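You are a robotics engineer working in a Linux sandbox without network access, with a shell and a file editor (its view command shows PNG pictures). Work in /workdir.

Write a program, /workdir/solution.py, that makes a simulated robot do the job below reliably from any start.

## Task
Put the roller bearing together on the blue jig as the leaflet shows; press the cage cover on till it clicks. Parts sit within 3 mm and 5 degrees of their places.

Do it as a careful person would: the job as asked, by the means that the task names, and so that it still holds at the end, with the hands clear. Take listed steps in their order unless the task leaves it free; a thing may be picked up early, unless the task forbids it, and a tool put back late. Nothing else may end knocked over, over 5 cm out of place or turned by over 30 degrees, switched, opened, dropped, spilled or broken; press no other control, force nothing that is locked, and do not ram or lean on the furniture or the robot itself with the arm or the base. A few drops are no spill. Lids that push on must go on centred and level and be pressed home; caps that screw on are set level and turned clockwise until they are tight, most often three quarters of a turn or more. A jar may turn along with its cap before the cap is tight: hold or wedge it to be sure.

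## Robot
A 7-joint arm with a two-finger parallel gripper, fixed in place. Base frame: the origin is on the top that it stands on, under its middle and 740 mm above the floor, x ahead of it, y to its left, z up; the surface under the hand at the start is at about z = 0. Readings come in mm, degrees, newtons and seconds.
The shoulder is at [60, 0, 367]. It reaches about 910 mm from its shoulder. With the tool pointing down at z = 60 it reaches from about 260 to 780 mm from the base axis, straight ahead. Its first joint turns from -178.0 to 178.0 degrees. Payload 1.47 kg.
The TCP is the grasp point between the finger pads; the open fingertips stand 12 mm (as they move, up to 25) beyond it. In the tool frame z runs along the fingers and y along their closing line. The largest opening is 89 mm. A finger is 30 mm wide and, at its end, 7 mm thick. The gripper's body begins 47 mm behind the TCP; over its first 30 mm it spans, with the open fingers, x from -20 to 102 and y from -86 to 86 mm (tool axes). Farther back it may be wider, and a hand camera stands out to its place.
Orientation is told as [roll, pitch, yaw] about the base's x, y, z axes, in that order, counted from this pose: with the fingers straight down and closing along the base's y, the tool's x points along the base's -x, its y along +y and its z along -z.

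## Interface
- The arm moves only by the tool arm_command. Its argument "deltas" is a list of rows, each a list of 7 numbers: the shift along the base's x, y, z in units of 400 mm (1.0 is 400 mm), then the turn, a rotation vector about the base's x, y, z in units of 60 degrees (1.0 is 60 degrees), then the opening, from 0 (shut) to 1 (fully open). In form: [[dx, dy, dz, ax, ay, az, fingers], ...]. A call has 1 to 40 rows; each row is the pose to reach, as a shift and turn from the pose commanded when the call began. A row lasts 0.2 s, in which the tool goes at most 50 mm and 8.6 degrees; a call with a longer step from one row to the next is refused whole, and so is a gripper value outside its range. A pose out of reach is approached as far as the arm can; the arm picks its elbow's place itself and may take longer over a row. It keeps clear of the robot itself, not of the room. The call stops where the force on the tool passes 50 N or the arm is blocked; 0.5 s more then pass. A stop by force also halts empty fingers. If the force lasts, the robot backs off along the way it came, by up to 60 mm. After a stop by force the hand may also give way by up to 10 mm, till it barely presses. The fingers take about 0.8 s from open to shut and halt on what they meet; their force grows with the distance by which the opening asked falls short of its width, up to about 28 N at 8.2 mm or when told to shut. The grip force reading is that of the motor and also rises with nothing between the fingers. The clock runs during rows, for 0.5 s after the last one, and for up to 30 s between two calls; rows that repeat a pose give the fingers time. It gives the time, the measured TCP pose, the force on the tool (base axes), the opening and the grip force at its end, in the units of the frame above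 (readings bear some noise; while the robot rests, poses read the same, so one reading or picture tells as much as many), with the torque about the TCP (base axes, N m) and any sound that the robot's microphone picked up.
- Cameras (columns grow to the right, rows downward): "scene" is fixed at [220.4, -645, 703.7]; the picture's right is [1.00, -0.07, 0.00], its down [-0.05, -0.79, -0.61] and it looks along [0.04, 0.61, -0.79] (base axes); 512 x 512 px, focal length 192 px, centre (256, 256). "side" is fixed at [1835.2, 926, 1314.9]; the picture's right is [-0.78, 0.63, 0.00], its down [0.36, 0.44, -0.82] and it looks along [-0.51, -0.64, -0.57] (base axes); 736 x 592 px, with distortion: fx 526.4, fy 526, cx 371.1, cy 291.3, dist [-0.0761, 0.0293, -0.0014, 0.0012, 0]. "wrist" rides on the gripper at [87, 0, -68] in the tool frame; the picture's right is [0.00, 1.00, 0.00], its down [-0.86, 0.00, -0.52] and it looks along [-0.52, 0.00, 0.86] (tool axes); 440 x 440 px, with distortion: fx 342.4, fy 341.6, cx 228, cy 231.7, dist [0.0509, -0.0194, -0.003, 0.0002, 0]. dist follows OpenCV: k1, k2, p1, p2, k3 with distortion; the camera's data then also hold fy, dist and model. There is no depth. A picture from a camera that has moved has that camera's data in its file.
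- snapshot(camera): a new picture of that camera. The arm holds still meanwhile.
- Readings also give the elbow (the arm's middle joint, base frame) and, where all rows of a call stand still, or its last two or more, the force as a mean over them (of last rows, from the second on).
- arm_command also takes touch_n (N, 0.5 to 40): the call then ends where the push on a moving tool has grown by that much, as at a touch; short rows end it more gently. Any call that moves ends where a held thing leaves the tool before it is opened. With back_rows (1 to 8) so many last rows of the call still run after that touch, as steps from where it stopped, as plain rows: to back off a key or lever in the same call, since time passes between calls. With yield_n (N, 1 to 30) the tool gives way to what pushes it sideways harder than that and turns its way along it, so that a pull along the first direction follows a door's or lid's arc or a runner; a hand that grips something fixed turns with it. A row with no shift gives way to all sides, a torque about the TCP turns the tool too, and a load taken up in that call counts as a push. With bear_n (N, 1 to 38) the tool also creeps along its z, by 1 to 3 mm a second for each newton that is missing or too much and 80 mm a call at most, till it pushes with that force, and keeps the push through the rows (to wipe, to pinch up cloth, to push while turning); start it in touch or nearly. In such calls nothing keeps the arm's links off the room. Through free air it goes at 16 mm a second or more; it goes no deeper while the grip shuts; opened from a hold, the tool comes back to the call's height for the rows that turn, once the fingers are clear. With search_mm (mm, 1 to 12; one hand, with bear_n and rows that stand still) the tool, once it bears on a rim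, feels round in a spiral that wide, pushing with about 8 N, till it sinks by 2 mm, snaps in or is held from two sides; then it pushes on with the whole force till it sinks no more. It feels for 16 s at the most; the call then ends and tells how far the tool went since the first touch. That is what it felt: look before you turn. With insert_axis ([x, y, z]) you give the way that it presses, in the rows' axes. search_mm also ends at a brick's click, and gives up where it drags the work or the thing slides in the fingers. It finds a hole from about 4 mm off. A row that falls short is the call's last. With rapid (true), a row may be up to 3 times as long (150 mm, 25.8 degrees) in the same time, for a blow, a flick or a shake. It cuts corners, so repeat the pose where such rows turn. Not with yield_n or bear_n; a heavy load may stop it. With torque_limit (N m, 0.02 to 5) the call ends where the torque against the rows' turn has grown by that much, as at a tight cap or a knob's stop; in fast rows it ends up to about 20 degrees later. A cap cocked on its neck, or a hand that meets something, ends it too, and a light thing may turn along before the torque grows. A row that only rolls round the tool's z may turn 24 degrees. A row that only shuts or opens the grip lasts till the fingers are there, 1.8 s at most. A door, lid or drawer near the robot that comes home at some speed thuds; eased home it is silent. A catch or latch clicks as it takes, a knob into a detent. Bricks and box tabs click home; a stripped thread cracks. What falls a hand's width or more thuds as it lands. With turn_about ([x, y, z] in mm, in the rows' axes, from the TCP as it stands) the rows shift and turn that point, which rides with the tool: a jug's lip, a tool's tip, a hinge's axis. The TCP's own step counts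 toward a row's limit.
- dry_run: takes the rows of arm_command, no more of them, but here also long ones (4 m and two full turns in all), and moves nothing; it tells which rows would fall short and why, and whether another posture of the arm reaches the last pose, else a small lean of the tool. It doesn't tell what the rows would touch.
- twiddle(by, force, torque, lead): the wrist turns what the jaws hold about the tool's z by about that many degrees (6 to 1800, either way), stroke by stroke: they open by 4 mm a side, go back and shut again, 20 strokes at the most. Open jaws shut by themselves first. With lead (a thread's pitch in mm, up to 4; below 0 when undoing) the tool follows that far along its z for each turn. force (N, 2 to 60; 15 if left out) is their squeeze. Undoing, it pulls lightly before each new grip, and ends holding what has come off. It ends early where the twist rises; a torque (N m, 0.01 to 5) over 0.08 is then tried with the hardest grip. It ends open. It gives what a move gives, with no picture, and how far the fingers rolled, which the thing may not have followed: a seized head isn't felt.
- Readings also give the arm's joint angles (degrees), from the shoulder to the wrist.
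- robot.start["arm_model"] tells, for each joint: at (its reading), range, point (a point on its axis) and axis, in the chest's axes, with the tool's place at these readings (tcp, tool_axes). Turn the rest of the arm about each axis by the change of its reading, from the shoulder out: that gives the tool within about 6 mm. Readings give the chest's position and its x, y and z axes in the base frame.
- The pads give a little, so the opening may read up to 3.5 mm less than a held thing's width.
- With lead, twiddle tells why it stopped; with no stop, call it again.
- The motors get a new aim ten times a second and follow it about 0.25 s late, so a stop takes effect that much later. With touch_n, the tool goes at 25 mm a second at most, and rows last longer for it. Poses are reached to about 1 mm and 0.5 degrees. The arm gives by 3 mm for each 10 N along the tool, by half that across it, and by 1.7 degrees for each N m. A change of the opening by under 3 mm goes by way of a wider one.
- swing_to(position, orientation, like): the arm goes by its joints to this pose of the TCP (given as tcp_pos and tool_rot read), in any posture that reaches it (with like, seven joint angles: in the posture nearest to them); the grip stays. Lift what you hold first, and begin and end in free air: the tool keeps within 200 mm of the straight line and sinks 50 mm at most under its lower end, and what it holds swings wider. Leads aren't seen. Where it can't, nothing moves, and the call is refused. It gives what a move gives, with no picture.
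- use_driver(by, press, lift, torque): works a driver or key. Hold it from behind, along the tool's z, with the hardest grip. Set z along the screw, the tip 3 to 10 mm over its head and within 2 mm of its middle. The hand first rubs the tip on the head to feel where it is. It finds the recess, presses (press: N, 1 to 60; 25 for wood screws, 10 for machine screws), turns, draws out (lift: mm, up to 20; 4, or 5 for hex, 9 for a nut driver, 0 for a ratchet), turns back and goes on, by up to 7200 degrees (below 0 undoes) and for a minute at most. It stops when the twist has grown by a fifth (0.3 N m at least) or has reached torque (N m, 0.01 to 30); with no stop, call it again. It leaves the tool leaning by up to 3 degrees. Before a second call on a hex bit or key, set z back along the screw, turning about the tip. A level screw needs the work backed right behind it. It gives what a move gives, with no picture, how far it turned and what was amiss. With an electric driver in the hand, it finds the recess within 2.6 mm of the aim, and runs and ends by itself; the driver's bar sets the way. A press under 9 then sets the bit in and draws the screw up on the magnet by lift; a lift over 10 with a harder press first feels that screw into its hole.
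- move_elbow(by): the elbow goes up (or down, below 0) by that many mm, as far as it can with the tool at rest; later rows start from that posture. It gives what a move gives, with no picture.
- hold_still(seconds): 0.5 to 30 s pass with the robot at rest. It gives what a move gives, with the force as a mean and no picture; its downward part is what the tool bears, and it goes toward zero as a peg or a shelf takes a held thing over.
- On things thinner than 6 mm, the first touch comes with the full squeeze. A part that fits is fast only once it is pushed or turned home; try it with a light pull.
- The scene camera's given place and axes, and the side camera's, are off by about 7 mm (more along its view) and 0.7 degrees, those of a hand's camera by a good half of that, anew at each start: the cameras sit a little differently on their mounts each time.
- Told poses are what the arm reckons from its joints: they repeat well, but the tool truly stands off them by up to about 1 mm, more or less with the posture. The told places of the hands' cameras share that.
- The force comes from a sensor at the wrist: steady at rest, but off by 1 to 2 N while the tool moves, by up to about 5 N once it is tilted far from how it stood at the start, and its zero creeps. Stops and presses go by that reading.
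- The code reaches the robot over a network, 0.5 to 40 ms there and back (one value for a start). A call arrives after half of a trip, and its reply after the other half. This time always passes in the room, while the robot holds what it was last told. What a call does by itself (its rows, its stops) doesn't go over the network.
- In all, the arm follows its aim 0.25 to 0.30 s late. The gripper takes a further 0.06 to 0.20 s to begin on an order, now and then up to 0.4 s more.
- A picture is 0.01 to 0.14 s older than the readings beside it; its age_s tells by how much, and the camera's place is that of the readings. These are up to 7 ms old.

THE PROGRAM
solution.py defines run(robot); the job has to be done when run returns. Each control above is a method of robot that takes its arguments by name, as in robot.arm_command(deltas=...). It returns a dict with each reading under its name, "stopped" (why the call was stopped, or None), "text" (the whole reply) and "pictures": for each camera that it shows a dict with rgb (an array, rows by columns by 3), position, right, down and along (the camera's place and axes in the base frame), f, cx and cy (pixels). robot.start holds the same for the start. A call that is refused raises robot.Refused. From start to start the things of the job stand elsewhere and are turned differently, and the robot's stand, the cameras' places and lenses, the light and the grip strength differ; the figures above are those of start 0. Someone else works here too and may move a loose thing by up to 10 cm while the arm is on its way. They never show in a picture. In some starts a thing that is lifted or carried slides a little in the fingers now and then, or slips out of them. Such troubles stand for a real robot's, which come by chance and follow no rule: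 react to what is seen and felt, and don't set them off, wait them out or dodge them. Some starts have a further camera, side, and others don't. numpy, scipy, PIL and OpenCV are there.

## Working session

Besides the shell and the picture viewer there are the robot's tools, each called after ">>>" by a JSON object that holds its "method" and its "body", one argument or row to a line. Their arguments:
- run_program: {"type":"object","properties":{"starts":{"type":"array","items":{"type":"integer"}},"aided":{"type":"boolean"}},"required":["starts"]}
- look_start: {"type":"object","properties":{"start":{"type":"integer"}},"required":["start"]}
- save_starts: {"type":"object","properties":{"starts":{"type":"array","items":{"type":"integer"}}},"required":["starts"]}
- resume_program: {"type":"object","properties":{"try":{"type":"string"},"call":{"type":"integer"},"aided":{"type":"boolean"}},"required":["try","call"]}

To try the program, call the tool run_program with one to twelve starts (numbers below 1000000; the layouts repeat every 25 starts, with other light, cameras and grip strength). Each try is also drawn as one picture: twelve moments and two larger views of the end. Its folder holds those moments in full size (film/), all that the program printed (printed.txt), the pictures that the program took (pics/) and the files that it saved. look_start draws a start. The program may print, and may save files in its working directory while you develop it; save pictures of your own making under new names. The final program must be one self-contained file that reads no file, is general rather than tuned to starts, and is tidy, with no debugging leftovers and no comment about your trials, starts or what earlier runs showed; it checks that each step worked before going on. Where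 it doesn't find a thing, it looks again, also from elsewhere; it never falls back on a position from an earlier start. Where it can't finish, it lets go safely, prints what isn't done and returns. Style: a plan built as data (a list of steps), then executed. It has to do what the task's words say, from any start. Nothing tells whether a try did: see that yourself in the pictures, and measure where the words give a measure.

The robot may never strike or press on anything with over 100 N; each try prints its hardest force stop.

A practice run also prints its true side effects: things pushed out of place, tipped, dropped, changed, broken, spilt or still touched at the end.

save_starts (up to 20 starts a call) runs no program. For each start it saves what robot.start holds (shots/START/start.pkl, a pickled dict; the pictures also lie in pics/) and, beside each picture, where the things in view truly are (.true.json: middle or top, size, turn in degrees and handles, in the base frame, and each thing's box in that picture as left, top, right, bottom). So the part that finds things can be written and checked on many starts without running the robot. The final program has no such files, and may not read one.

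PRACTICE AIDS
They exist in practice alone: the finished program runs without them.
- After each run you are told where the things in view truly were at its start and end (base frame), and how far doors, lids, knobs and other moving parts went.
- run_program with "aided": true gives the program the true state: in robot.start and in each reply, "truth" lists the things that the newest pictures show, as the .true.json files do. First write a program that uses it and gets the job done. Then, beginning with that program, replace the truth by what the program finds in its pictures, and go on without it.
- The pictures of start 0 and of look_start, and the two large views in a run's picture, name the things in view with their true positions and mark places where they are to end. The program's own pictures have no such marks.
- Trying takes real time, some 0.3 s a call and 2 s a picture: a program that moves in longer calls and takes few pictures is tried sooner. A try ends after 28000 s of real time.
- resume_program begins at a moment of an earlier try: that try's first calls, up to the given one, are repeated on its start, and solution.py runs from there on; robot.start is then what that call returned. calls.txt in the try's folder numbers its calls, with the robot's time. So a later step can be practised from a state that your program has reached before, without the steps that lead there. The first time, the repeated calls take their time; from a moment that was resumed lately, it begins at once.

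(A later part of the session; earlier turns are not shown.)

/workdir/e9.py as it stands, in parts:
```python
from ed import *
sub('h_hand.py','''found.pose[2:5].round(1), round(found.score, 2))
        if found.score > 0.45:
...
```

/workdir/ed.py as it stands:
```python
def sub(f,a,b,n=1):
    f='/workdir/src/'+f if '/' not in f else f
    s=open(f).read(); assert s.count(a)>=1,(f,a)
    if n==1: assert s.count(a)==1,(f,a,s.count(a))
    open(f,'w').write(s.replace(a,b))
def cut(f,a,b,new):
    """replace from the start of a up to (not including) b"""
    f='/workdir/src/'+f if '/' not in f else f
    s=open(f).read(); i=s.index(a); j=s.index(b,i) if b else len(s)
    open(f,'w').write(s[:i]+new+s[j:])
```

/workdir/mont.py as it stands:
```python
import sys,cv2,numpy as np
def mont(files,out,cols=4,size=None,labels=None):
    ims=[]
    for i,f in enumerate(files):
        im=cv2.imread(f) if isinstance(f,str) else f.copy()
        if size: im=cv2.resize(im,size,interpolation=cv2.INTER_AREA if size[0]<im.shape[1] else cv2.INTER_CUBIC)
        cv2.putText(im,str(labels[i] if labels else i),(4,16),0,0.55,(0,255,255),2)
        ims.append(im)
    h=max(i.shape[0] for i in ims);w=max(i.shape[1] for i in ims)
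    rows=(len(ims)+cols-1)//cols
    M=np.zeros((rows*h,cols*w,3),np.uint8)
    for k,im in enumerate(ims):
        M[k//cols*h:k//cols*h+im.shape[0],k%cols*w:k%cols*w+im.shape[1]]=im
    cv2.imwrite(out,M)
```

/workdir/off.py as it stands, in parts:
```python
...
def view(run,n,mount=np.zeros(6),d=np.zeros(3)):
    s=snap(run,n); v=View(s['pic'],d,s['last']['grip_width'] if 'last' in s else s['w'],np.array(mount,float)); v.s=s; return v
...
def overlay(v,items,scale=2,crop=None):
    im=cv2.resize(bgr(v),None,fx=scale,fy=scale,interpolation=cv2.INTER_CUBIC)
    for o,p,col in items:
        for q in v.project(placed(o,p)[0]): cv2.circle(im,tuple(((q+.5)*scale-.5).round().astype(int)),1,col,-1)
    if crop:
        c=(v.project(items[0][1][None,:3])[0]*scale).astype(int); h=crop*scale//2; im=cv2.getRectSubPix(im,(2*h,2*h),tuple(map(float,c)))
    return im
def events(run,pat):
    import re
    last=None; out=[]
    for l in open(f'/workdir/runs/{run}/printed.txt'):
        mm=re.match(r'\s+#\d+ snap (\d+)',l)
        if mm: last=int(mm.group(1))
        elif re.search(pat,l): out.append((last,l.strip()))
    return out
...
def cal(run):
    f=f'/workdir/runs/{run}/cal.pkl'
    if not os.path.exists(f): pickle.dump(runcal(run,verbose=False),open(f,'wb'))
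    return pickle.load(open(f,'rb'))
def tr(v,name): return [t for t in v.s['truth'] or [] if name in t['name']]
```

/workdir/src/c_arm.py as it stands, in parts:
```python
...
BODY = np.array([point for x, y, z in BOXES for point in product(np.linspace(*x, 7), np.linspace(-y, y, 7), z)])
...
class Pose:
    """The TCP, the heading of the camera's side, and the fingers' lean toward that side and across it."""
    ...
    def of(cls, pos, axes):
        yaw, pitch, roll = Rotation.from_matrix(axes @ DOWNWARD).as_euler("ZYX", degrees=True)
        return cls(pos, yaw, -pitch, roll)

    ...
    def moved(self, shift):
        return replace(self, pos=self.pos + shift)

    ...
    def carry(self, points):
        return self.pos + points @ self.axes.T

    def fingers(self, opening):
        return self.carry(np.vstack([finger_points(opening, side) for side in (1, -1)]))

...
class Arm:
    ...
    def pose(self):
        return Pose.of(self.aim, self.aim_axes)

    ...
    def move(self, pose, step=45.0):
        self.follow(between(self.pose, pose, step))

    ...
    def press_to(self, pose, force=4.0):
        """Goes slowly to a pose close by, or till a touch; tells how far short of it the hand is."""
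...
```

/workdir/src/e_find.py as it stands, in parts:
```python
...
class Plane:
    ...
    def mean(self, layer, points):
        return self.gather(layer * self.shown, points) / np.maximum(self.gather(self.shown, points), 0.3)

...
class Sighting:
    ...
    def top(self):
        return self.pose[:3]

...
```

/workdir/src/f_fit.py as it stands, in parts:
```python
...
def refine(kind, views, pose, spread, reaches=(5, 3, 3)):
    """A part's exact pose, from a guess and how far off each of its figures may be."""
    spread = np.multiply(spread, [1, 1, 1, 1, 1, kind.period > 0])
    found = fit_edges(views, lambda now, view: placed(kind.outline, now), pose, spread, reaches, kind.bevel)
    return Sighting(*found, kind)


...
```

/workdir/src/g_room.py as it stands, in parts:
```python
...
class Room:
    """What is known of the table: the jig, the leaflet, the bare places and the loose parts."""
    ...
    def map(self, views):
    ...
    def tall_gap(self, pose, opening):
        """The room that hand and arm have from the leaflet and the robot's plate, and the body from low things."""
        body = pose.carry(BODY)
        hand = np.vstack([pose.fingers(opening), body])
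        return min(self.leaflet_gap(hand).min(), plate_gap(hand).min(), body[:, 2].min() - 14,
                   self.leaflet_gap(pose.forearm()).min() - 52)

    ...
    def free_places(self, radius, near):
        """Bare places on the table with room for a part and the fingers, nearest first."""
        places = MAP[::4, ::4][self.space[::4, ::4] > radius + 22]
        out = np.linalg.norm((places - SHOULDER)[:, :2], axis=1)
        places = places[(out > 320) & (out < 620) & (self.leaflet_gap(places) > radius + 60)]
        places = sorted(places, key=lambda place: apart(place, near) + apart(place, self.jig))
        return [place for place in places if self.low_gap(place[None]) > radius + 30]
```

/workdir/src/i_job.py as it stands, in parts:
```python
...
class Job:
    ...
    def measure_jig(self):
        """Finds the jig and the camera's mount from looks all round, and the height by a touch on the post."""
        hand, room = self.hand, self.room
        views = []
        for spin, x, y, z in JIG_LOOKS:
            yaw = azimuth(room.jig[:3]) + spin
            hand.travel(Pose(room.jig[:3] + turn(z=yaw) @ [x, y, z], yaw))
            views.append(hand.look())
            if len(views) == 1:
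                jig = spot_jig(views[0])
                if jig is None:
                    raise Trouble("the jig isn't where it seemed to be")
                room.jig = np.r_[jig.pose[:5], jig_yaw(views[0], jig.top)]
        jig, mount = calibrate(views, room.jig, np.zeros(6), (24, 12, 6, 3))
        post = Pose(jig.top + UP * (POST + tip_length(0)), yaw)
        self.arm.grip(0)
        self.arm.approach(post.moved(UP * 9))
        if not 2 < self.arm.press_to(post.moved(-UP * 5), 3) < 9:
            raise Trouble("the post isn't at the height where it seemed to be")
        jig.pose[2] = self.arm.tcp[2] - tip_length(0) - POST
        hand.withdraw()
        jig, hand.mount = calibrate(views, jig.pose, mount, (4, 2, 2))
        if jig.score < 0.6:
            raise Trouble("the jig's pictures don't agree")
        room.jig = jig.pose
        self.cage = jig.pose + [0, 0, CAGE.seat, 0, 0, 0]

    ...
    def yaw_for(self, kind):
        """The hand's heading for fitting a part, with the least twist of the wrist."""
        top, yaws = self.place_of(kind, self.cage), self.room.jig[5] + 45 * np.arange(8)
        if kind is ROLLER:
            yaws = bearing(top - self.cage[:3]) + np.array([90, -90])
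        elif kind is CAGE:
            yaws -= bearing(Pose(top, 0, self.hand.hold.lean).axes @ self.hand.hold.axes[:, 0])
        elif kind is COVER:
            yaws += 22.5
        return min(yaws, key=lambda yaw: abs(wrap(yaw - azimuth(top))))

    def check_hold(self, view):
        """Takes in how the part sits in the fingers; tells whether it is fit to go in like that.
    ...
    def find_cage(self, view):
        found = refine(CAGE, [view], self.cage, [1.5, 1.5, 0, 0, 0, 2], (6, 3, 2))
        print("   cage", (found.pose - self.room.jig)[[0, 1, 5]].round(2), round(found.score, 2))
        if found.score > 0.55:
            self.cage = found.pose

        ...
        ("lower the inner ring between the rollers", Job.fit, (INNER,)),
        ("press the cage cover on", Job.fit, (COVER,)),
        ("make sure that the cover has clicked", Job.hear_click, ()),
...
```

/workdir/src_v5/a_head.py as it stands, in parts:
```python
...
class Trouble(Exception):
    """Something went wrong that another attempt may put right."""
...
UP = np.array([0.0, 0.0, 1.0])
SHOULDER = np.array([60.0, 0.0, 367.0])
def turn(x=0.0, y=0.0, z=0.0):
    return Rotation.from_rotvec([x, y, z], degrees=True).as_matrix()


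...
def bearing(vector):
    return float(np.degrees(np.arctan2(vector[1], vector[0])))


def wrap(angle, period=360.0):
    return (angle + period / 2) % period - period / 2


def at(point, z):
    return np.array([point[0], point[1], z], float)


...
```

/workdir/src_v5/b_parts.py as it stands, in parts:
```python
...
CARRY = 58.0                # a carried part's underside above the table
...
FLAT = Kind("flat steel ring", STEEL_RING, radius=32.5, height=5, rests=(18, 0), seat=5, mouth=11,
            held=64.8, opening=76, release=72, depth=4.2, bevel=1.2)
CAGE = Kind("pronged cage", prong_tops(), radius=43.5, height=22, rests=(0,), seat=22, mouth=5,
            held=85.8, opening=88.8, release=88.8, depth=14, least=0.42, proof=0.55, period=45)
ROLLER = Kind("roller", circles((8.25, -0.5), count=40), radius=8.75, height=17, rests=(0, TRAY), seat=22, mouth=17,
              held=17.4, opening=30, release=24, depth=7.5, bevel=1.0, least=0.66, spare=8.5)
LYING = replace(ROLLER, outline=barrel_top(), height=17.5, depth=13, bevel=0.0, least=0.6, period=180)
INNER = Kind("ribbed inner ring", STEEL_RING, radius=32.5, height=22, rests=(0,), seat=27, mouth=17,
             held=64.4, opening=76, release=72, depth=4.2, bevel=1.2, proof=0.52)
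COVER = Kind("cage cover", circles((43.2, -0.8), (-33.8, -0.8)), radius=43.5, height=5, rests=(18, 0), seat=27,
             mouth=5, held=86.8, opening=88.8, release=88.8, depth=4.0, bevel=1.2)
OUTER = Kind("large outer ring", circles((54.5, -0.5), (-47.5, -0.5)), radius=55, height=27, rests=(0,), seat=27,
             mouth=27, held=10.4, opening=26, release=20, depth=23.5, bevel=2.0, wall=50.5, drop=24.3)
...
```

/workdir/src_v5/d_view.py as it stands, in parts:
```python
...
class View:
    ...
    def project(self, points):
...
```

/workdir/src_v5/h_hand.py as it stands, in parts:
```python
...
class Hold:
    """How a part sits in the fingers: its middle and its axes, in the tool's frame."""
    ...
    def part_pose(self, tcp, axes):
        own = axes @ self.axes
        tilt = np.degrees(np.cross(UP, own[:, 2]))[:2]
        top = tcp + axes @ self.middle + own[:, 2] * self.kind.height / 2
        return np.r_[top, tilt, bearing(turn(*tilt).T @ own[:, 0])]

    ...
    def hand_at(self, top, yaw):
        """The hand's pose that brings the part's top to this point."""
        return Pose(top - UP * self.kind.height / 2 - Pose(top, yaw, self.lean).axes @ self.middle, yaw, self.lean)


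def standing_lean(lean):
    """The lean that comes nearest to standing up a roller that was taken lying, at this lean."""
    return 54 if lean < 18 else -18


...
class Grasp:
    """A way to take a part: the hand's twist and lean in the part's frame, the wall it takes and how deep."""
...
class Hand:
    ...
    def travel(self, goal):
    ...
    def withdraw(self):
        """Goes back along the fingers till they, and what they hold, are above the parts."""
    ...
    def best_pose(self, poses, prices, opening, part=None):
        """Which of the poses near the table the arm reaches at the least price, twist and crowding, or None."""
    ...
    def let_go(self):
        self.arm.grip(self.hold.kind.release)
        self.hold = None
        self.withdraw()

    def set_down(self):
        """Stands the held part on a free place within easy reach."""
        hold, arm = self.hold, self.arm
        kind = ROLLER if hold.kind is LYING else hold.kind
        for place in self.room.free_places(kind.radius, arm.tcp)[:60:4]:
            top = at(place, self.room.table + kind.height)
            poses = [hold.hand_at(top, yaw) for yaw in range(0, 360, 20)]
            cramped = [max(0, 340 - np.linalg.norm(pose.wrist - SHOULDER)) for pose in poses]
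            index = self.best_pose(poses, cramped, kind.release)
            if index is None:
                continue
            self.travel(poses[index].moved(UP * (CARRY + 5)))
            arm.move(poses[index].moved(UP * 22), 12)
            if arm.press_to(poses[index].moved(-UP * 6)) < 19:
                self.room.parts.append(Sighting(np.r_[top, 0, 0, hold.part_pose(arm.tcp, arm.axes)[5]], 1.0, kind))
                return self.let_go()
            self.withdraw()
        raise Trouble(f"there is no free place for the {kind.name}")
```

```bash
cd /workdir; cat > t47.py <<'E'
from off import *
run='035_start429'
d,j,m,tc=cal(run); print(j)
ims=[]
for n in (39,42,43,54,55,74):
    v=view(run,n,m,d)
    cg=j+[1.4,0,22,0,0,22]
    f=refine(CAGE,[v],cg,[1.5,1.5,0,0,0,2],(6,3,2)); 
    g=refine(CAGE,[v],f.pose,[1.5,1.5,3,3,3,2],(3,3,2)); 
    print(n,(f.pose-j),round(f.score,2),g.pose-j,round(g.score,2),[(t['centre'],t['yaw'],t['tilt']) for t in tr(v,'pronged')])
    im=overlay(v,[(CAGE.outline,f.pose,(0,0,255))],3)
    c=v.project(f.pose[None,:3])[0]*3
    s=int(3*342*115/np.linalg.norm(v.pos-f.pose[:3]))
    ims.append(cv2.resize(cv2.getRectSubPix(im,(s,s),tuple(map(float,c))),(600,600),interpolation=cv2.INTER_CUBIC))
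cv2.imwrite('v/a.png',np.vstack([np.hstack(ims[:3]),np.hstack(ims[3:])]))
E
python t47.py
```

```text
[522.33 183.68  22.1    0.     0.   -44.96]
39 [ 1.39  0.08 22.    0.    0.   22.54] 0.71 [ 0.78 -0.08 19.21 -1.96  1.05 22.6 ] 0.85 [([524.0, 184.0, 33.0], -22.0, 0)]
42 [ 1.53  0.25 22.    0.    0.   22.24] 0.62 [ 1.21  0.05 21.47 -0.27  0.12 22.21] 0.54 [([524.0, 184.0, 33.0], -22.0, 0)]
43 [ 1.57  0.17 22.    0.    0.   23.01] 0.71 [ 1.51 -0.64 18.57 -2.4   1.5  23.02] 0.82 [([525.0, 184.0, 33.0], -22.0, 0)]
54 [ 1.61  0.32 22.    0.    0.   21.5 ] 0.66 [ 1.28 -0.15 21.05  0.17  0.62 21.43] 0.74 [([525.0, 184.0, 33.0], -23.0, 0)]
55 [ 1.84  0.42 22.    0.    0.   20.82] 0.71 [ 1.44 -0.01 20.99 -0.38  0.15 20.77] 0.79 [([525.0, 184.0, 33.0], -24.0, 0)]
74 [ 1.8  -0.85 22.    0.    0.   21.89] 0.7 [ 1.17 -1.09 18.58 -3.22  2.29 22.  ] 0.79 [([525.0, 183.0, 33.0], -23.0, 0)]
```

View /workdir/v/a.png

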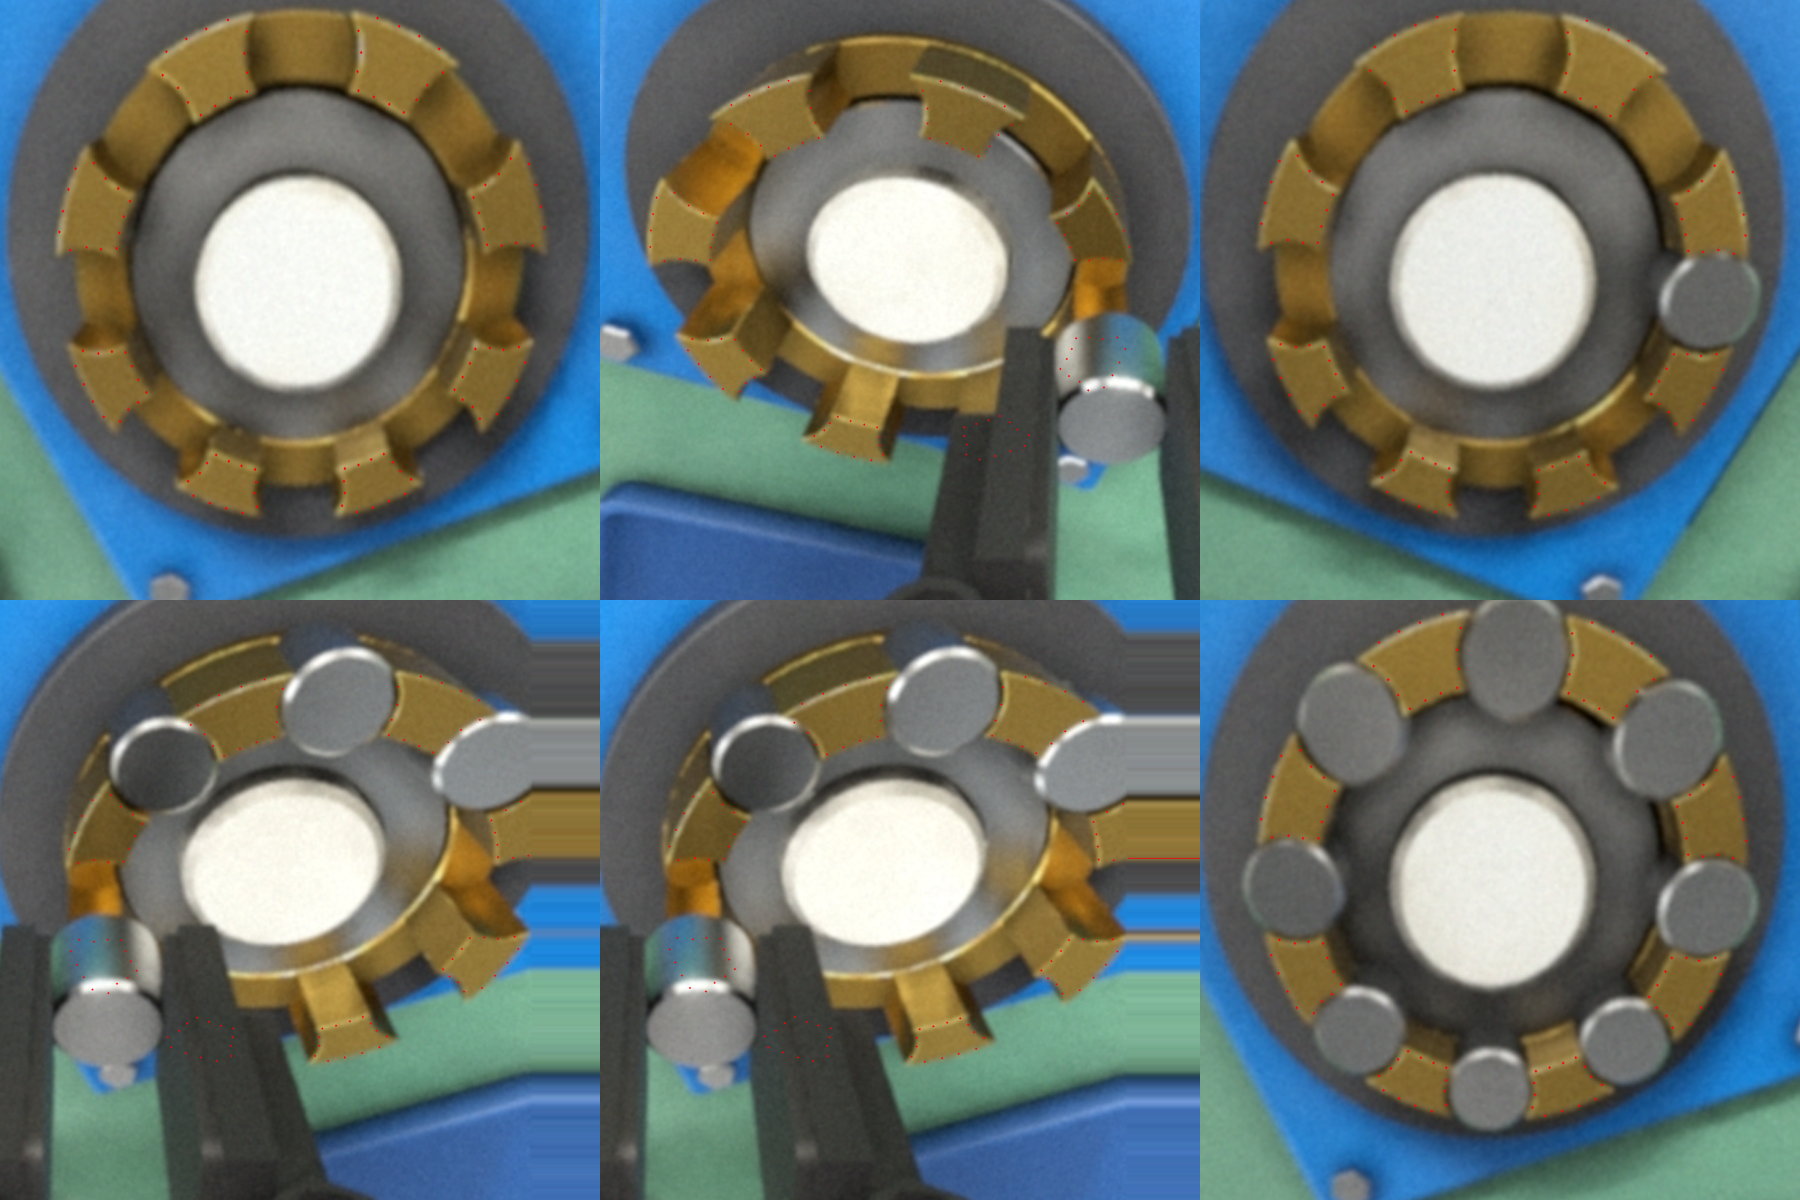

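```bash
cd /workdir; grep -n 'self.cage\b.*=\|self.cage\[.*\] *=\|def place_of' -A0 src_v3/i_job.py src_v4/i_job.py src_v2/*job.py | head -30; grep -n 'def place_of' -A7 src_v4/i_job.py; for r in runs/032_* runs/035_* runs/023_*; do echo -n "${r: -3} "; grep -v '^  #' $r/printed.txt | awk '/^   cage/{c=$0} /^== lower the inner/{print c} /^   seated (ribbed|cage cover|large)/&&$NF>0.6{print} ' | sed -e 's/seated//' -e 's/ribbed inner ring/in/' -e 's/cage cover/cov/' -e 's/large outer ring/out/' -e 's/ \+/ /g' -e 's/ -\?0\. *\]/]/' | tr '\n' ' '; echo; done
```

```text
src_v3/i_job.py:19:        self.views = self.cage = self.lost_at = None
--
src_v3/i_job.py:63:        self.cage = jig.pose + [0, 0, CAGE.seat, 0, 0, 0]
--
src_v3/i_job.py:102:    def place_of(self, kind, cage):
--
src_v3/i_job.py:146:            self.cage = found.pose
--
src_v3/i_job.py:195:            self.cage = found.pose
--
src_v4/i_job.py:19:        self.views = self.cage = self.lost_at = None
--
src_v4/i_job.py:63:        self.cage = jig.pose + [0, 0, CAGE.seat, 0, 0, 0]
--
src_v4/i_job.py:111:    def place_of(self, kind, cage):
--
src_v4/i_job.py:155:            self.cage = found.pose
--
src_v4/i_job.py:204:            self.cage = found.pose
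--
src_v2/i_job.py:19:        self.views = self.cage = None
--
src_v2/i_job.py:62:        self.cage = jig.pose + [0, 0, CAGE.seat, 0, 0, 0]
--
src_v2/i_job.py:97:    def place_of(self, kind, cage):
--
src_v2/i_job.py:152:            self.cage = found.pose
--
src_v2/i_job.py:194:            self.cage = found.pose
111:    def place_of(self, kind, cage):
112-        """Where the part's top belongs if the cage has this pose."""
113-        if kind is ROLLER:
114-            return self.pocket(cage, next(k for k in range(8) if k not in self.filled))
115-        return at(self.room.jig if kind in (FLAT, CAGE) else cage, self.room.jig[2] + kind.seat)
116-
117-    def pocket(self, cage, index):
118-        return at(cage[:3] + heading(cage[5] + 45 * index) * PITCH, self.room.jig[2] + ROLLER.seat)
315  cage [ 1.08 -1.06 0.07] 0.86  in [-0.1 0.46] 0.65  cov [ 0.42 -0.78] 0.96  out [ 0.8 -0.58] 0.84 
317  cage [1.7 0.44 0.04] 0.74  in [ 0.36 -0.06] 0.66  cov [ 0.77 -0.08] 0.94  out [2.02 0.47] 0.9 
318  cage [ 1.15 0.36 -0.79] 0.85  in [0.07 0.63] 0.67  cov [ 0.34 -0.31] 0.96  out [-0.99 0.9] 0.89 
319  cage [ 1.38 -0.23 -0.35] 0.79  in [-0.17 0.18] 0.74  cov [ 0.57 -0.61] 0.96  out [ 0.55 -0.9] 0.87 
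320  cage [-0.04 0.56 0.37] 0.82  in [-0.02 0.84] 0.69  cov [-0.84 0.51] 0.96  out [-0.58 -0.27] 0.91 
322  cage [ 0.78 -0.98 -0.61] 0.73  in [ 0.09 -0.47] 0.69  cov [ 0.58 -1.01] 0.96  out [ 0.65 -0.48] 0.87 
323  cage [ 1.24 -0.51 -0.67] 0.87  in [-0.39 -0.02] 0.78  cov [-0.34 -0.66] 0.92  out [0.64 0.95] 0.89 
324  cage [ 0.98 -0.35 -0.12] 0.86  in [-0.15 -0.07] 0.78  cov [-0.04 -0.15] 0.95  out [ 0.57 -0.34] 0.91 
425  cage [-1.5 0.81 -1.41] 0.64  in [-0.26 0.25] 0.66  cov [-1.31 0.8] 0.95  out [-1.33 0.01] 0.85 
426 
427  cage [ 0.32 -0.88 -0.52] 0.79  in [ 0.75 -0.96] 0.68  cov [ 0.38 -0.91] 0.95  out [0.99 0.88] 0.85 
428  cage [-1.38 -0.77 -0.79] 0.71  in [-0.56 -0.61] 0.77  cov [-1.39 -0.78] 0.96  out [-1.3 -0.53] 0.87 
429  cage [ 1.83 -0.76 -0.74] 0.71  in [-0.27 -0.43] 0.7  cov [ 0.26 -1.34] 0.95  out [ 0.88 -0.67] 0.86 
430  cage [0.6 0.33 0.35] 0.81  in [0.31 0.18] 0.79  cov [0.2 0.27] 0.96  out [-0.13 0.68] 0.92 
431  cage [ 1. -0.71 0.02] 0.81  in [-0.15 -0.02] 0.76  cov [ 0.28 -1.27] 0.96  out [0.28 0.35] 0.9 
433  cage [ 0.44 -0.92 -0.23] 0.87  in [ 0.23 -0.26] 0.79  cov [ 0.42 -1.28] 0.96  out [ 0.32 -0.44] 0.91 
434  cage [ 0.62 -0.68 -0.67] 0.78  in [0.19 0.13] 0.71  cov [ 0.26 -1.07] 0.95  out [-0.04 0.2] 0.89 
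446  cage [-2.52 -0.94 -0.57] 0.88  in [-0.78 0.] 0.69  cov [-2.2 -0.33] 0.96  out [-0.49 -0.77] 0.89 
300  cage [-1.72 -1.18 -1.32] 0.87  in [-0.03 -1.46] 0.75  in [-0.17 -0.87] 0.7  in [-0.18 -0.18] 0.96  cov [-0.1 -0.12] 0.71  cov [-0.54 -0.11] 0.75  cov [-0.49 -0.21] 0.71  cov [-0.53 -0.11] 0.77  cov [-0.54 -0.25] 0.7 
303  cage [ 0.17 0.69 -1.02] 0.91  in [0.11 0.01] 0.98  cov [-0.48 -0.45] 0.98  out [ 1.51 -0.81] 1.0 
305  cage [ 0.81 -0.58 -0.41] 0.84  in [-0.08 0.03] 0.97  cov [-0.63 0.34] 0.65  cov [0.05 0.01] 0.89  out [-0.37 -0.29] 1.0 
307  cage [ 0.19 -0.89 -0.16] 0.71  in [-0.02 -0.21] 0.98  cov [-0.12 -0.69] 0.96  out [0.39 0.14] 0.97 
311  cage [ 1.78 -0.34 -0.17] 0.75  in [-0.1 0.11] 1.0  cov [-0.27 -1.5] 0.62  cov [ 0.51 -0.58] 0.97  out [0.14 0.94] 0.63  out [1. 0.09] 0.95 
314 
```

```bash
cd /workdir; cat > t48.py <<'E'
from off import *
runs=[r for r in sorted(os.listdir('runs')) if r[:3] in ('032','033','035')]
ims=[]
for run in runs:
    a=[n for n,l in events(run,'seated ribbed') if float(l.split()[-1])>0.52]
    b=[n for n,l in events(run,'hold cage cover')]
    c=[n for n,l in events(run,'seated cage cover') if float(l.split()[-1])>0.8]
    if not(a and b and c): continue
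    d,j,m,tc=cal(run)
    out=[]
    v=view(run,a[-1],m,d)
    I=refine(INNER,[v],j+[0,0,27,0,0,0],[2,2,0,0,0,3],(7,4,3))
    cg=max((refine(CAGE,[v],j+[0,0,22,0,0,y],[1.5,1.5,0,0,0,2],(6,3,2)) for y in (0,22)),key=lambda s:s.score)
    v2=view(run,b[0],m,d)
    I2=refine(INNER,[v2],I.pose,[1.5,1.5,0,0,0,0],(5,3,2))
    c2=refine(CAGE,[v2],cg.pose,[1.5,1.5,0,0,0,2],(6,3,2))
    v3=view(run,c[-1],m,d)
    C=refine(COVER,[v3],j+[0,0,27,0,0,0],[2,2,0,0,0,3],(7,4,3))
    I3=refine(INNER,[v3],I.pose,[2,2,0,0,0,3],(7,4,3))
    R=turn(z=Pose.of(v2.tcp,v2.tool_axes).yaw)
    print(run[-3:],'in',(I.pose-j)[:2],'cage',(cg.pose-j)[:2],round(cg.score,2),'| hold-view d in',((I2.top-I.top)@R)[:2],round(I2.score,2),'d cage',((c2.top-cg.top)@R)[:2],round(c2.score,2),'| cov',(C.pose-j)[:2],'in',(I3.pose-j)[:2])
    if len(ims)<6: ims.append(overlay(v2,[(INNER.outline,I2.pose,(0,0,255))],2,300))
cv2.imwrite('v/a.png',np.vstack([np.hstack(ims[:3]),np.hstack(ims[3:])]))
E
python t48.py
```

```text
315 in [-0.06  0.43] cage [ 0.82 -0.65] 0.65 | hold-view d in [0.41 0.05] 0.62 d cage [ 0.92 -0.06] 0.47 | cov [ 0.45 -0.83] in [0.49 0.08]
317 in [ 0.44 -0.07] cage [1.49 0.04] 0.67 | hold-view d in [-0.46  0.19] 0.81 d cage [0.45 0.2 ] 0.55 | cov [ 0.84 -0.08] in [ 0.48 -0.05]
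318 in [0.09 0.64] cage [1.24 0.45] 0.66 | hold-view d in [-0.07 -0.67] 0.68 d cage [ 0.2  -0.25] 0.44 | cov [ 0.37 -0.29] in [ 0.57 -0.35]
319 in [-0.15  0.14] cage [ 1.11 -0.49] 0.6 | hold-view d in [-0.14 -0.08] 0.83 d cage [ 0.06 -0.1 ] 0.54 | cov [ 0.58 -0.64] in [-0.69 -0.3 ]
320 in [-0.25  0.72] cage [-0.44  0.59] 0.64 | hold-view d in [-0.23  0.03] 0.72 d cage [0.05 0.02] 0.5 | cov [-1.03  0.45] in [-0.3  0.3]
322 in [ 0.12 -0.45] cage [ 0.33 -0.92] 0.65 | hold-view d in [0.52 0.16] 0.76 d cage [ 1.1  -0.17] 0.46 | cov [ 0.63 -0.99] in [ 0.38 -0.51]
323 in [-0.33 -0.05] cage [ 1.42 -0.35] 0.71 | hold-view d in [-0.   -0.45] 0.83 d cage [ 0.44 -0.29] 0.51 | cov [-0.28 -0.65] in [ 0.21 -0.2 ]
324 in [-0.08 -0.06] cage [-1.11 -0.36] 0.57 | hold-view d in [-0.02  0.28] 0.96 d cage [ 0.35 -0.03] 0.5 | cov [-0.01 -0.16] in [-1.08  0.  ]
401 in [0.12 0.11] cage [ 0.24 -1.44] 0.71 | hold-view d in [-0.23 -0.35] 0.9 d cage [-0.16  0.5 ] 0.58 | cov [-0.51 -0.83] in [ 0.1  -0.04]
404 in [0.04 0.  ] cage [ 0.35 -0.13] 0.76 | hold-view d in [-0.06 -0.08] 0.85 d cage [ 0.59 -0.16] 0.68 | cov [ 0.48 -0.35] in [0.3  0.06]
408 in [0.17 0.11] cage [ 1.11 -0.29] 0.7 | hold-view d in [-0.05  0.26] 0.77 d cage [ 0.35 -0.1 ] 0.41 | cov [ 0.77 -0.04] in [0.57 0.43]
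412 in [-0.45 -0.1 ] cage [ 0.1  -0.67] 0.64 | hold-view d in [0.35 0.34] 0.73 d cage [0.84 0.19] 0.41 | cov [-0.57 -0.23] in [-0.51 -0.14]
425 in [-0.3   0.25] cage [-1.24  0.32] 0.65 | hold-view d in [ 0.74 -0.46] 0.82 d cage [0.51 0.14] 0.62 | cov [-1.31  0.79] in [-0.58  0.29]
427 in [ 0.77 -0.97] cage [ 0.41 -0.91] 0.54 | hold-view d in [-0.49  0.63] 0.82 d cage [0.57 0.07] 0.59 | cov [ 0.38 -0.93] in [ 0.46 -0.69]
428 in [-0.55 -0.6 ] cage [-1.21 -1.06] 0.75 | hold-view d in [ 0.31 -0.07] 0.74 d cage [ 0.63 -0.31] 0.47 | cov [-1.39 -0.8 ] in [-0.76 -0.71]
429 in [-0.26 -0.5 ] cage [ 0.61 -1.23] 0.57 | hold-view d in [-0.39  0.18] 0.61 d cage [0.81 0.4 ] 0.6 | cov [ 0.22 -1.41] in [-0.07 -0.18]
430 in [0.33 0.18] cage [0.81 0.23] 0.78 | hold-view d in [-0.12  0.14] 0.8 d cage [ 0.01 -0.07] 0.54 | cov [0.21 0.29] in [-0.7   0.22]
431 in [-0.13 -0.03] cage [ 1.09 -0.57] 0.68 | hold-view d in [-0.08  0.11] 0.8 d cage [0.17 0.07] 0.38 | cov [ 0.3 -1.3] in [ 0.25 -0.52]
433 in [ 0.29 -0.28] cage [ 0.42 -0.51] 0.77 | hold-view d in [-0.19 -0.05] 0.81 d cage [ 0.07 -0.06] 0.45 | cov [ 0.46 -1.3 ] in [ 0.44 -0.7 ]
434 in [0.21 0.17] cage [ 0.59 -0.51] 0.71 | hold-view d in [-0.27 -0.17] 0.84 d cage [-0.32 -0.17] 0.62 | cov [ 0.29 -1.03] in [ 0.25 -0.24]
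446 in [-0.75  0.01] cage [-1.89 -0.39] 0.76 | hold-view d in [ 0.03 -0.36] 0.82 d cage [ 0.08 -0.51] 0.56 | cov [-2.16 -0.31] in [-1.45 -0.01]
```

View /workdir/v/a.png

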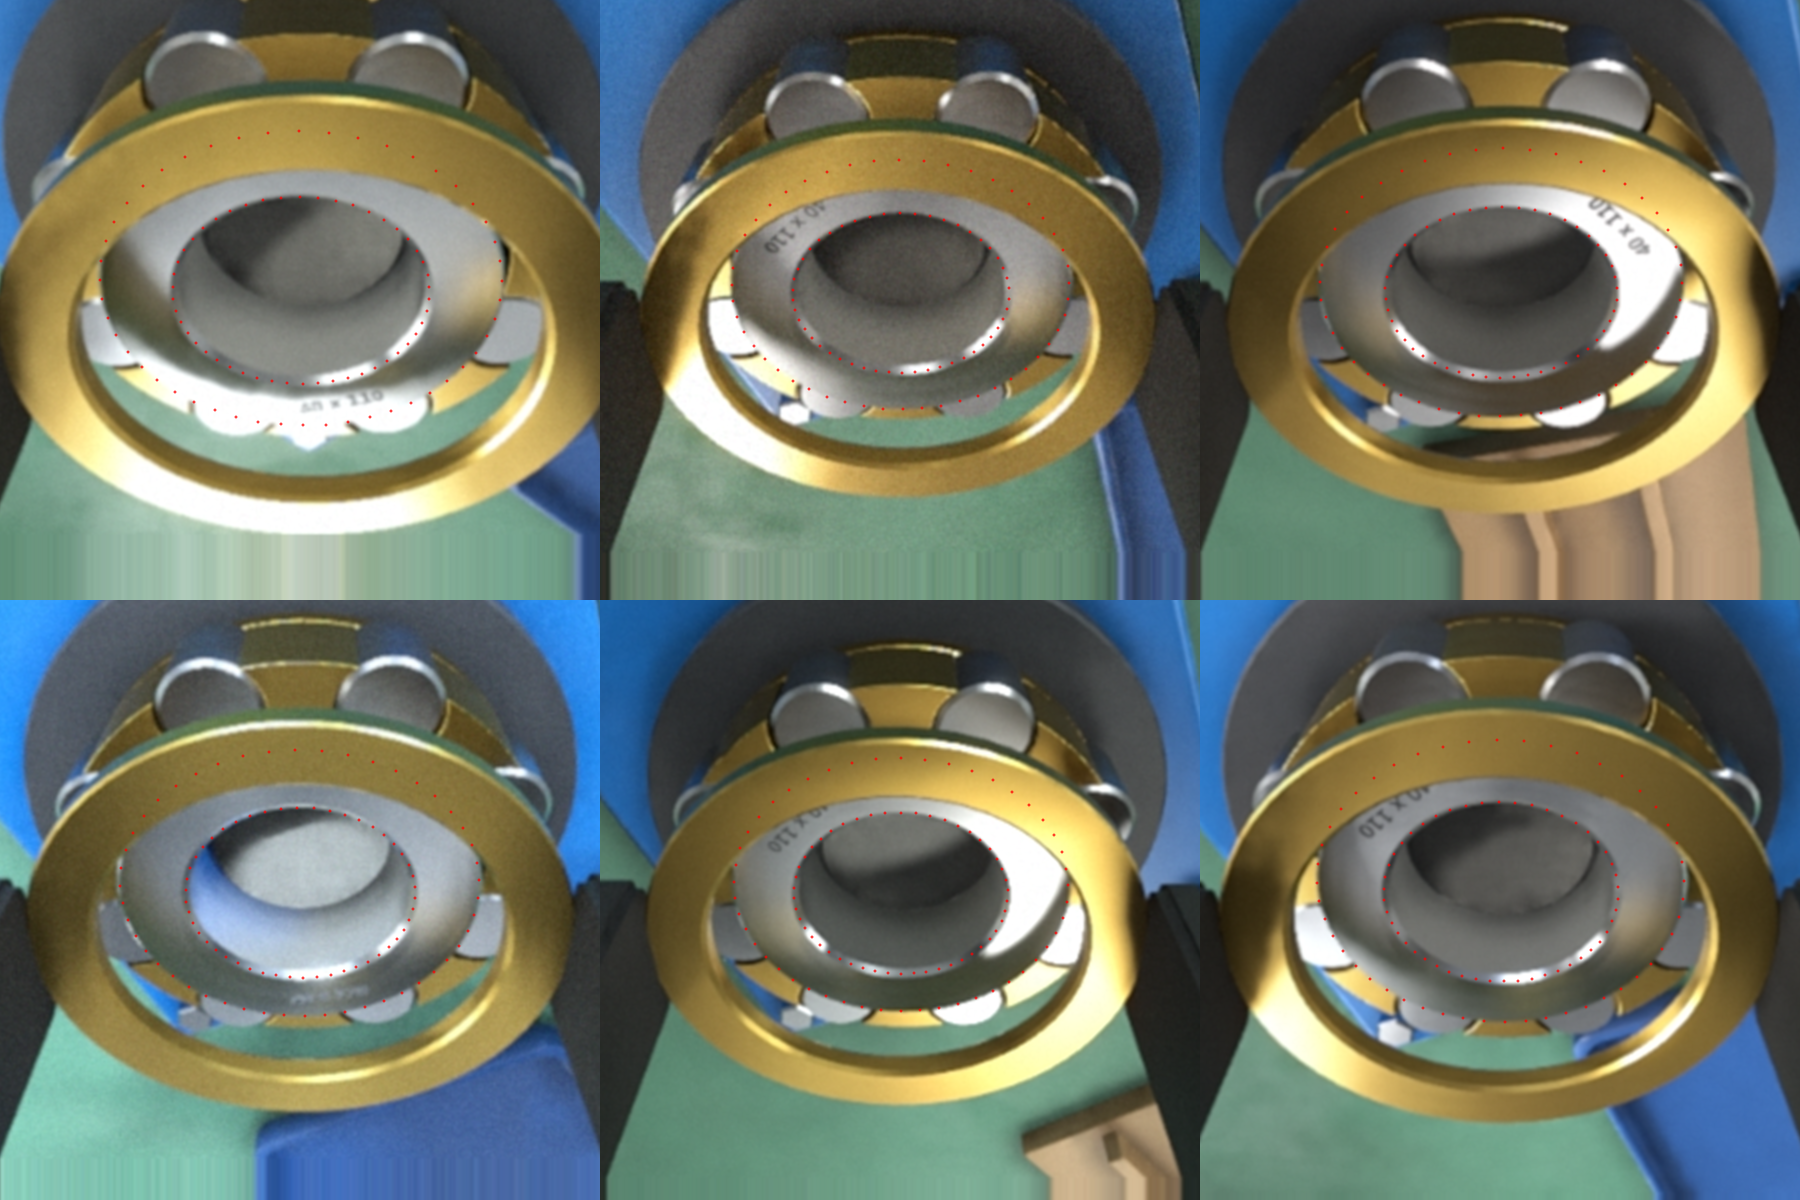

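```bash
cd /workdir; python - <<'E'
from ed import *
sub('i_job.py','''        if kind is CAGE:
            self.cage = found.pose
        return True
''','''        if kind is CAGE:
            self.cage = found.pose
        if kind is INNER:       # the last two rings have to suit both it and the cage
            self.find_cage(view)
            self.cage[:2] = (self.cage[:2] + found.top[:2]) / 2
        return True
''')
sub('i_job.py','if jig.score < 0.6:','if jig.score < 0.75:')
E
cat > t49.py <<'E'
from off import *
import re
runs=[r for r in sorted(os.listdir('runs')) if r[:3] in ('032','033','035')]
rows=[]
for run in runs:
    d,j,m,tc=cal(run)
    ev=events(run,r'^   (cage|hold roller|short|seated pronged|slid)')
    seq=[]
    for i in range(len(ev)-4):
        k=[e[1].split()[0] for e in ev[i:i+5]]
        if k[0] in('cage','seated') and k[1:]==['hold','cage','short','cage'] and ev[i][0]!=ev[i+1][0]:
            num=lambda l:np.array([float(x) for x in re.findall(r'-?\d+\.\d*',l)])
            a,h,b,s,c=[num(e[1]) for e in ev[i:i+5]]
            v=view(run,ev[i+1][0],m,d); yaw=Pose.of(v.tcp,v.tool_axes).yaw
            side=np.sign(wrap(yaw-bearing(v.tcp-j[:3])))
            R=turn(z=yaw)[:2,:2]
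            seq.append([*((b[:2]-a[:2])@R),side*(b[2]-a[2])*.654,h[0],side*(c[2]-a[2])*.654,*((c[:2]-a[:2])@R),s[0]>2])
    seq=np.array(seq); rows.append(seq)
    print(run[-3:],len(seq),'holdview-top xy,yawmm',seq[:,:3].mean(0),'hold x',seq[:,3].mean().round(2),'push yaw mm',seq[:,4].mean().round(2),'push xy',seq[:,5:7].mean(0),'short',int(seq[:,7].sum()))
A=np.vstack(rows); print(A.mean(0),A.std(0))
E
python t49.py
```

```text
315 5 holdview-top xy,yawmm [ 0.27 -0.21 -0.18] hold x -0.51 push yaw mm 0.34 push xy [ 0.4  -0.12] short 0
317 8 holdview-top xy,yawmm [-0.04  0.13 -0.28] hold x -0.46 push yaw mm 0.21 push xy [0.21 0.02] short 2
318 6 holdview-top xy,yawmm [0.06 0.04 0.  ] hold x -0.19 push yaw mm 0.21 push xy [0.25 0.04] short 0
319 8 holdview-top xy,yawmm [ 0.09  0.12 -0.21] hold x -0.18 push yaw mm 0.04 push xy [ 0.17 -0.15] short 1
320 6 holdview-top xy,yawmm [ 0.1   0.03 -0.17] hold x 0.9 push yaw mm -0.23 push xy [-0.32  0.05] short 0
322 8 holdview-top xy,yawmm [ 0.13  0.06 -0.09] hold x -0.3 push yaw mm 0.28 push xy [ 0.32 -0.21] short 0
323 8 holdview-top xy,yawmm [-0.14  0.03 -0.12] hold x -0.36 push yaw mm 0.03 push xy [-0.09 -0.04] short 1
324 8 holdview-top xy,yawmm [-0.14 -0.05 -0.05] hold x -0.04 push yaw mm -0.02 push xy [-0.05  0.02] short 0
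401 8 holdview-top xy,yawmm [ 0.23 -0.09 -0.2 ] hold x -0.37 push yaw mm 0.1 push xy [ 0.23 -0.01] short 1
402 1 holdview-top xy,yawmm [ 0.24 -0.37 -0.14] hold x -0.3 push yaw mm 0.1 push xy [ 0.88 -0.32] short 0
404 8 holdview-top xy,yawmm [-0.03 -0.01 -0.03] hold x -0.31 push yaw mm -0.06 push xy [-0.13  0.04] short 1
408 8 holdview-top xy,yawmm [ 0.1   0.05 -0.23] hold x -0.38 push yaw mm 0.29 push xy [ 0.42 -0.13] short 1
410 5 holdview-top xy,yawmm [-0.13  0.12 -0.11] hold x 0.08 push yaw mm 0.12 push xy [-0.09  0.1 ] short 0
412 8 holdview-top xy,yawmm [ 0.32  0.1  -0.14] hold x -0.27 push yaw mm 0.29 push xy [0.37 0.11] short 1
425 8 holdview-top xy,yawmm [ 0.3   0.08 -0.28] hold x 0.38 push yaw mm -0.19 push xy [-0.05 -0.06] short 0
426 5 holdview-top xy,yawmm [-0.12  0.2   0.02] hold x -0.32 push yaw mm 0.09 push xy [0.09 0.15] short 0
427 8 holdview-top xy,yawmm [ 0.33 -0.08 -0.16] hold x -0.2 push yaw mm 0.31 push xy [ 0.41 -0.1 ] short 0
428 8 holdview-top xy,yawmm [ 0.27 -0.09 -0.25] hold x -0.11 push yaw mm 0.02 push xy [ 0.07 -0.03] short 0
429 7 holdview-top xy,yawmm [ 0.15  0.07 -0.36] hold x -0.53 push yaw mm 0.24 push xy [0.48 0.14] short 4
430 8 holdview-top xy,yawmm [-0.03 -0.   -0.09] hold x -0.27 push yaw mm 0.12 push xy [0.09 0.01] short 0
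431 8 holdview-top xy,yawmm [-0.01  0.03 -0.17] hold x -0.42 push yaw mm 0.1 push xy [ 0.16 -0.27] short 2
433 8 holdview-top xy,yawmm [ 0.02 -0.03 -0.08] hold x -0.29 push yaw mm 0.01 push xy [-0.02 -0.04] short 0
434 7 holdview-top xy,yawmm [ 0.18  0.18 -0.07] hold x 0.18 push yaw mm -0.14 push xy [-0.05 -0.03] short 0
446 8 holdview-top xy,yawmm [-0.19  0.   -0.13] hold x -0.08 push yaw mm -0.09 push xy [-0.19  0.06] short 0
[ 0.08  0.03 -0.15 -0.19  0.09  0.12 -0.03  0.08] [0.27 0.36 0.21 0.4  0.29 0.43 0.47 0.27]
```

```bash
cd /workdir; python - <<'E'
from ed import *
sub('h_hand.py','''        return Pose(top - UP * self.kind.height / 2 - Pose(top, yaw, self.lean).axes @ self.middle, yaw, self.lean)
''','''        return Pose(top - UP * self.kind.height / 2 - Pose(top, yaw, self.lean).axes @ self.middle, yaw, self.lean)

    def hand_over(self, place, yaw, lean):
        """The hand's pose at which the part touches the table at this place."""
        pose = Pose(place - Pose(place, yaw, lean).axes @ self.middle, yaw, lean)
        return pose.moved(UP * (place[2] - pose.carry(self.shape)[:, 2].min()))
''')
cut('h_hand.py','    def set_down(self):',None,'''    def set_down(self):
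        """Stands the held part on a free place within easy reach; if need be, on its edge, to settle from there."""
        hold, arm = self.hold, self.arm
        kind = ROLLER if hold.kind is LYING else hold.kind
        for share, place in product((1, 0.8, 0.4), self.room.free_places(kind.radius, arm.tcp)[:60:4]):
            poses = [hold.hand_over(at(place, self.room.table), yaw, share * hold.lean) for yaw in range(0, 360, 20)]
            cramped = [max(0, 340 - np.linalg.norm(pose.wrist - SHOULDER)) for pose in poses]
            index = self.best_pose(poses, cramped, kind.release)
            if index is None:
                continue
            self.travel(poses[index].moved(UP * (CARRY + 5)))
            arm.move(poses[index].moved(UP * 22), 12)
            if arm.press_to(poses[index].moved(-UP * 6)) < 19:
                top, yaw = at(place, self.room.table + kind.height), hold.part_pose(arm.tcp, arm.axes)[5]
                self.room.parts.append(Sighting(np.r_[top, 0, 0, yaw], 1.0, kind))
                return self.let_go()
            self.withdraw()
        raise Trouble(f"there is no free place for the {kind.name}")
''')
E
cat > t50.py <<'E'
from off import *
run='035_start426'
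d,jig,m,tc=cal(run)
vs=[view(run,n,m,d) for n in range(1,22)]
room=Room(jig,tc); room.map(vs)
for lean in (-26,-18,0,10,18,34):
    part=Sighting(np.r_[209,-176,17.5,0,0,30],1,LYING)
    p=Grasp(0,lean,0,13,0).pose(part); h=Hold.of(part,p.pos,p.axes)
    q=h.hand_over(np.array([400,-420,0.]),0,h.lean)
    print(lean,h.lean,q.pos,'tall',round(room.tall_gap(q,24),1),'finger low',q.fingers(17.4)[:,2].min().round(1),'old z',h.hand_at(np.array([400,-420,17.]),0).pos[2].round(1))
for kind,z in ((FLAT,23),(COVER,23),(CAGE,22),(OUTER,27),(INNER,22),(ROLLER,17)):
  for lean in (-26,26,42,58):
    part=Sighting(np.r_[509,-176,z,0,0,0],1,kind)
    p=Grasp(0,lean,int(kind.wall>0),kind.depth,0).pose(part); h=Hold.of(part,p.pos,p.axes)
    q=h.hand_over(np.array([400,-420,0.]),0,h.lean)
    print(kind.name,lean,'pick body',p.carry(BODY)[:,2].min().round(),'set body',q.carry(BODY)[:,2].min().round(),'finger low',q.fingers(kind.held)[:,2].min().round(1))
E
python t50.py; ./mk.sh
```

```text
-26 54 [ 382.05 -420.     20.31] tall 14.6 finger low -3.7 old z 18.4
-18 54 [ 382.91 -420.     22.58] tall 16.9 finger low -1.4 old z 19.8
0 54 [ 383.23 -420.     24.41] tall 18.7 finger low 0.4 old z 20.4
10 54 [ 383.49 -420.     24.85] tall 19.2 finger low 0.9 old z 20.7
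18 -18 [ 407.03 -420.     31.62] tall 30.8 finger low 4.3 old z 27.6
34 -18 [ 410.07 -420.     30.4 ] tall 29.6 finger low 3.1 old z 26.4
flat steel ring -26 pick body 34.0 set body 16.0 finger low -4.0
flat steel ring 26 pick body 70.0 set body 52.0 finger low -4.0
flat steel ring 42 pick body 54.0 set body 36.0 finger low -6.4
flat steel ring 58 pick body 32.0 set body 14.0 finger low -8.0
cage cover -26 pick body 28.0 set body 10.0 finger low -3.8
cage cover 26 pick body 63.0 set body 45.0 finger low -3.8
cage cover 42 pick body 49.0 set body 31.0 finger low -6.2
cage cover 58 pick body 28.0 set body 10.0 finger low -7.8
pronged cage -26 pick body 18.0 set body 18.0 finger low 3.7
pronged cage 26 pick body 53.0 set body 53.0 finger low 3.7
pronged cage 42 pick body 40.0 set body 40.0 finger low 2.1
pronged cage 58 pick body 20.0 set body 20.0 finger low 1.5
large outer ring -26 pick body 25.0 set body 25.0 finger low 0.7
large outer ring 26 pick body 61.0 set body 61.0 finger low 0.7
large outer ring 42 pick body 47.0 set body 47.0 finger low 0.7
large outer ring 58 pick body 25.0 set body 25.0 finger low 0.7
ribbed inner ring -26 pick body 34.0 set body 34.0 finger low 13.0
ribbed inner ring 26 pick body 69.0 set body 69.0 finger low 13.0
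ribbed inner ring 42 pick body 53.0 set body 53.0 finger low 10.6
ribbed inner ring 58 pick body 31.0 set body 31.0 finger low 9.0
roller -26 pick body 30.0 set body 30.0 finger low 4.8
roller 26 pick body 65.0 set body 65.0 finger low 4.8
roller 42 pick body 49.0 set body 49.0 finger low 2.8
roller 58 pick body 26.0 set body 26.0 finger low 1.5
1541 solution.py
```

```bash
cd /workdir; python - <<'E'
from ed import *
sub('h_hand.py','''        """The hand's pose at which the part touches the table at this place."""
        pose = Pose(place - Pose(place, yaw, lean).axes @ self.middle, yaw, lean)
        return pose.moved(UP * (place[2] - pose.carry(self.shape)[:, 2].min()))
''','''        """The hand's pose at which the part, or a fingertip, touches the table at this place."""
        pose = Pose(place - Pose(place, yaw, lean).axes @ self.middle, yaw, lean)
        lowest = np.vstack([pose.carry(self.shape), pose.fingers(self.kind.held)])[:, 2].min()
        return pose.moved(UP * (place[2] - lowest))
''')
sub('h_hand.py','''            if arm.press_to(poses[index].moved(-UP * 6)) < 19:''','''            if arm.press_to(poses[index].moved(-UP * 6)) < 15:''')
E
./mk.sh
```

```text
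1542 solution.py
```

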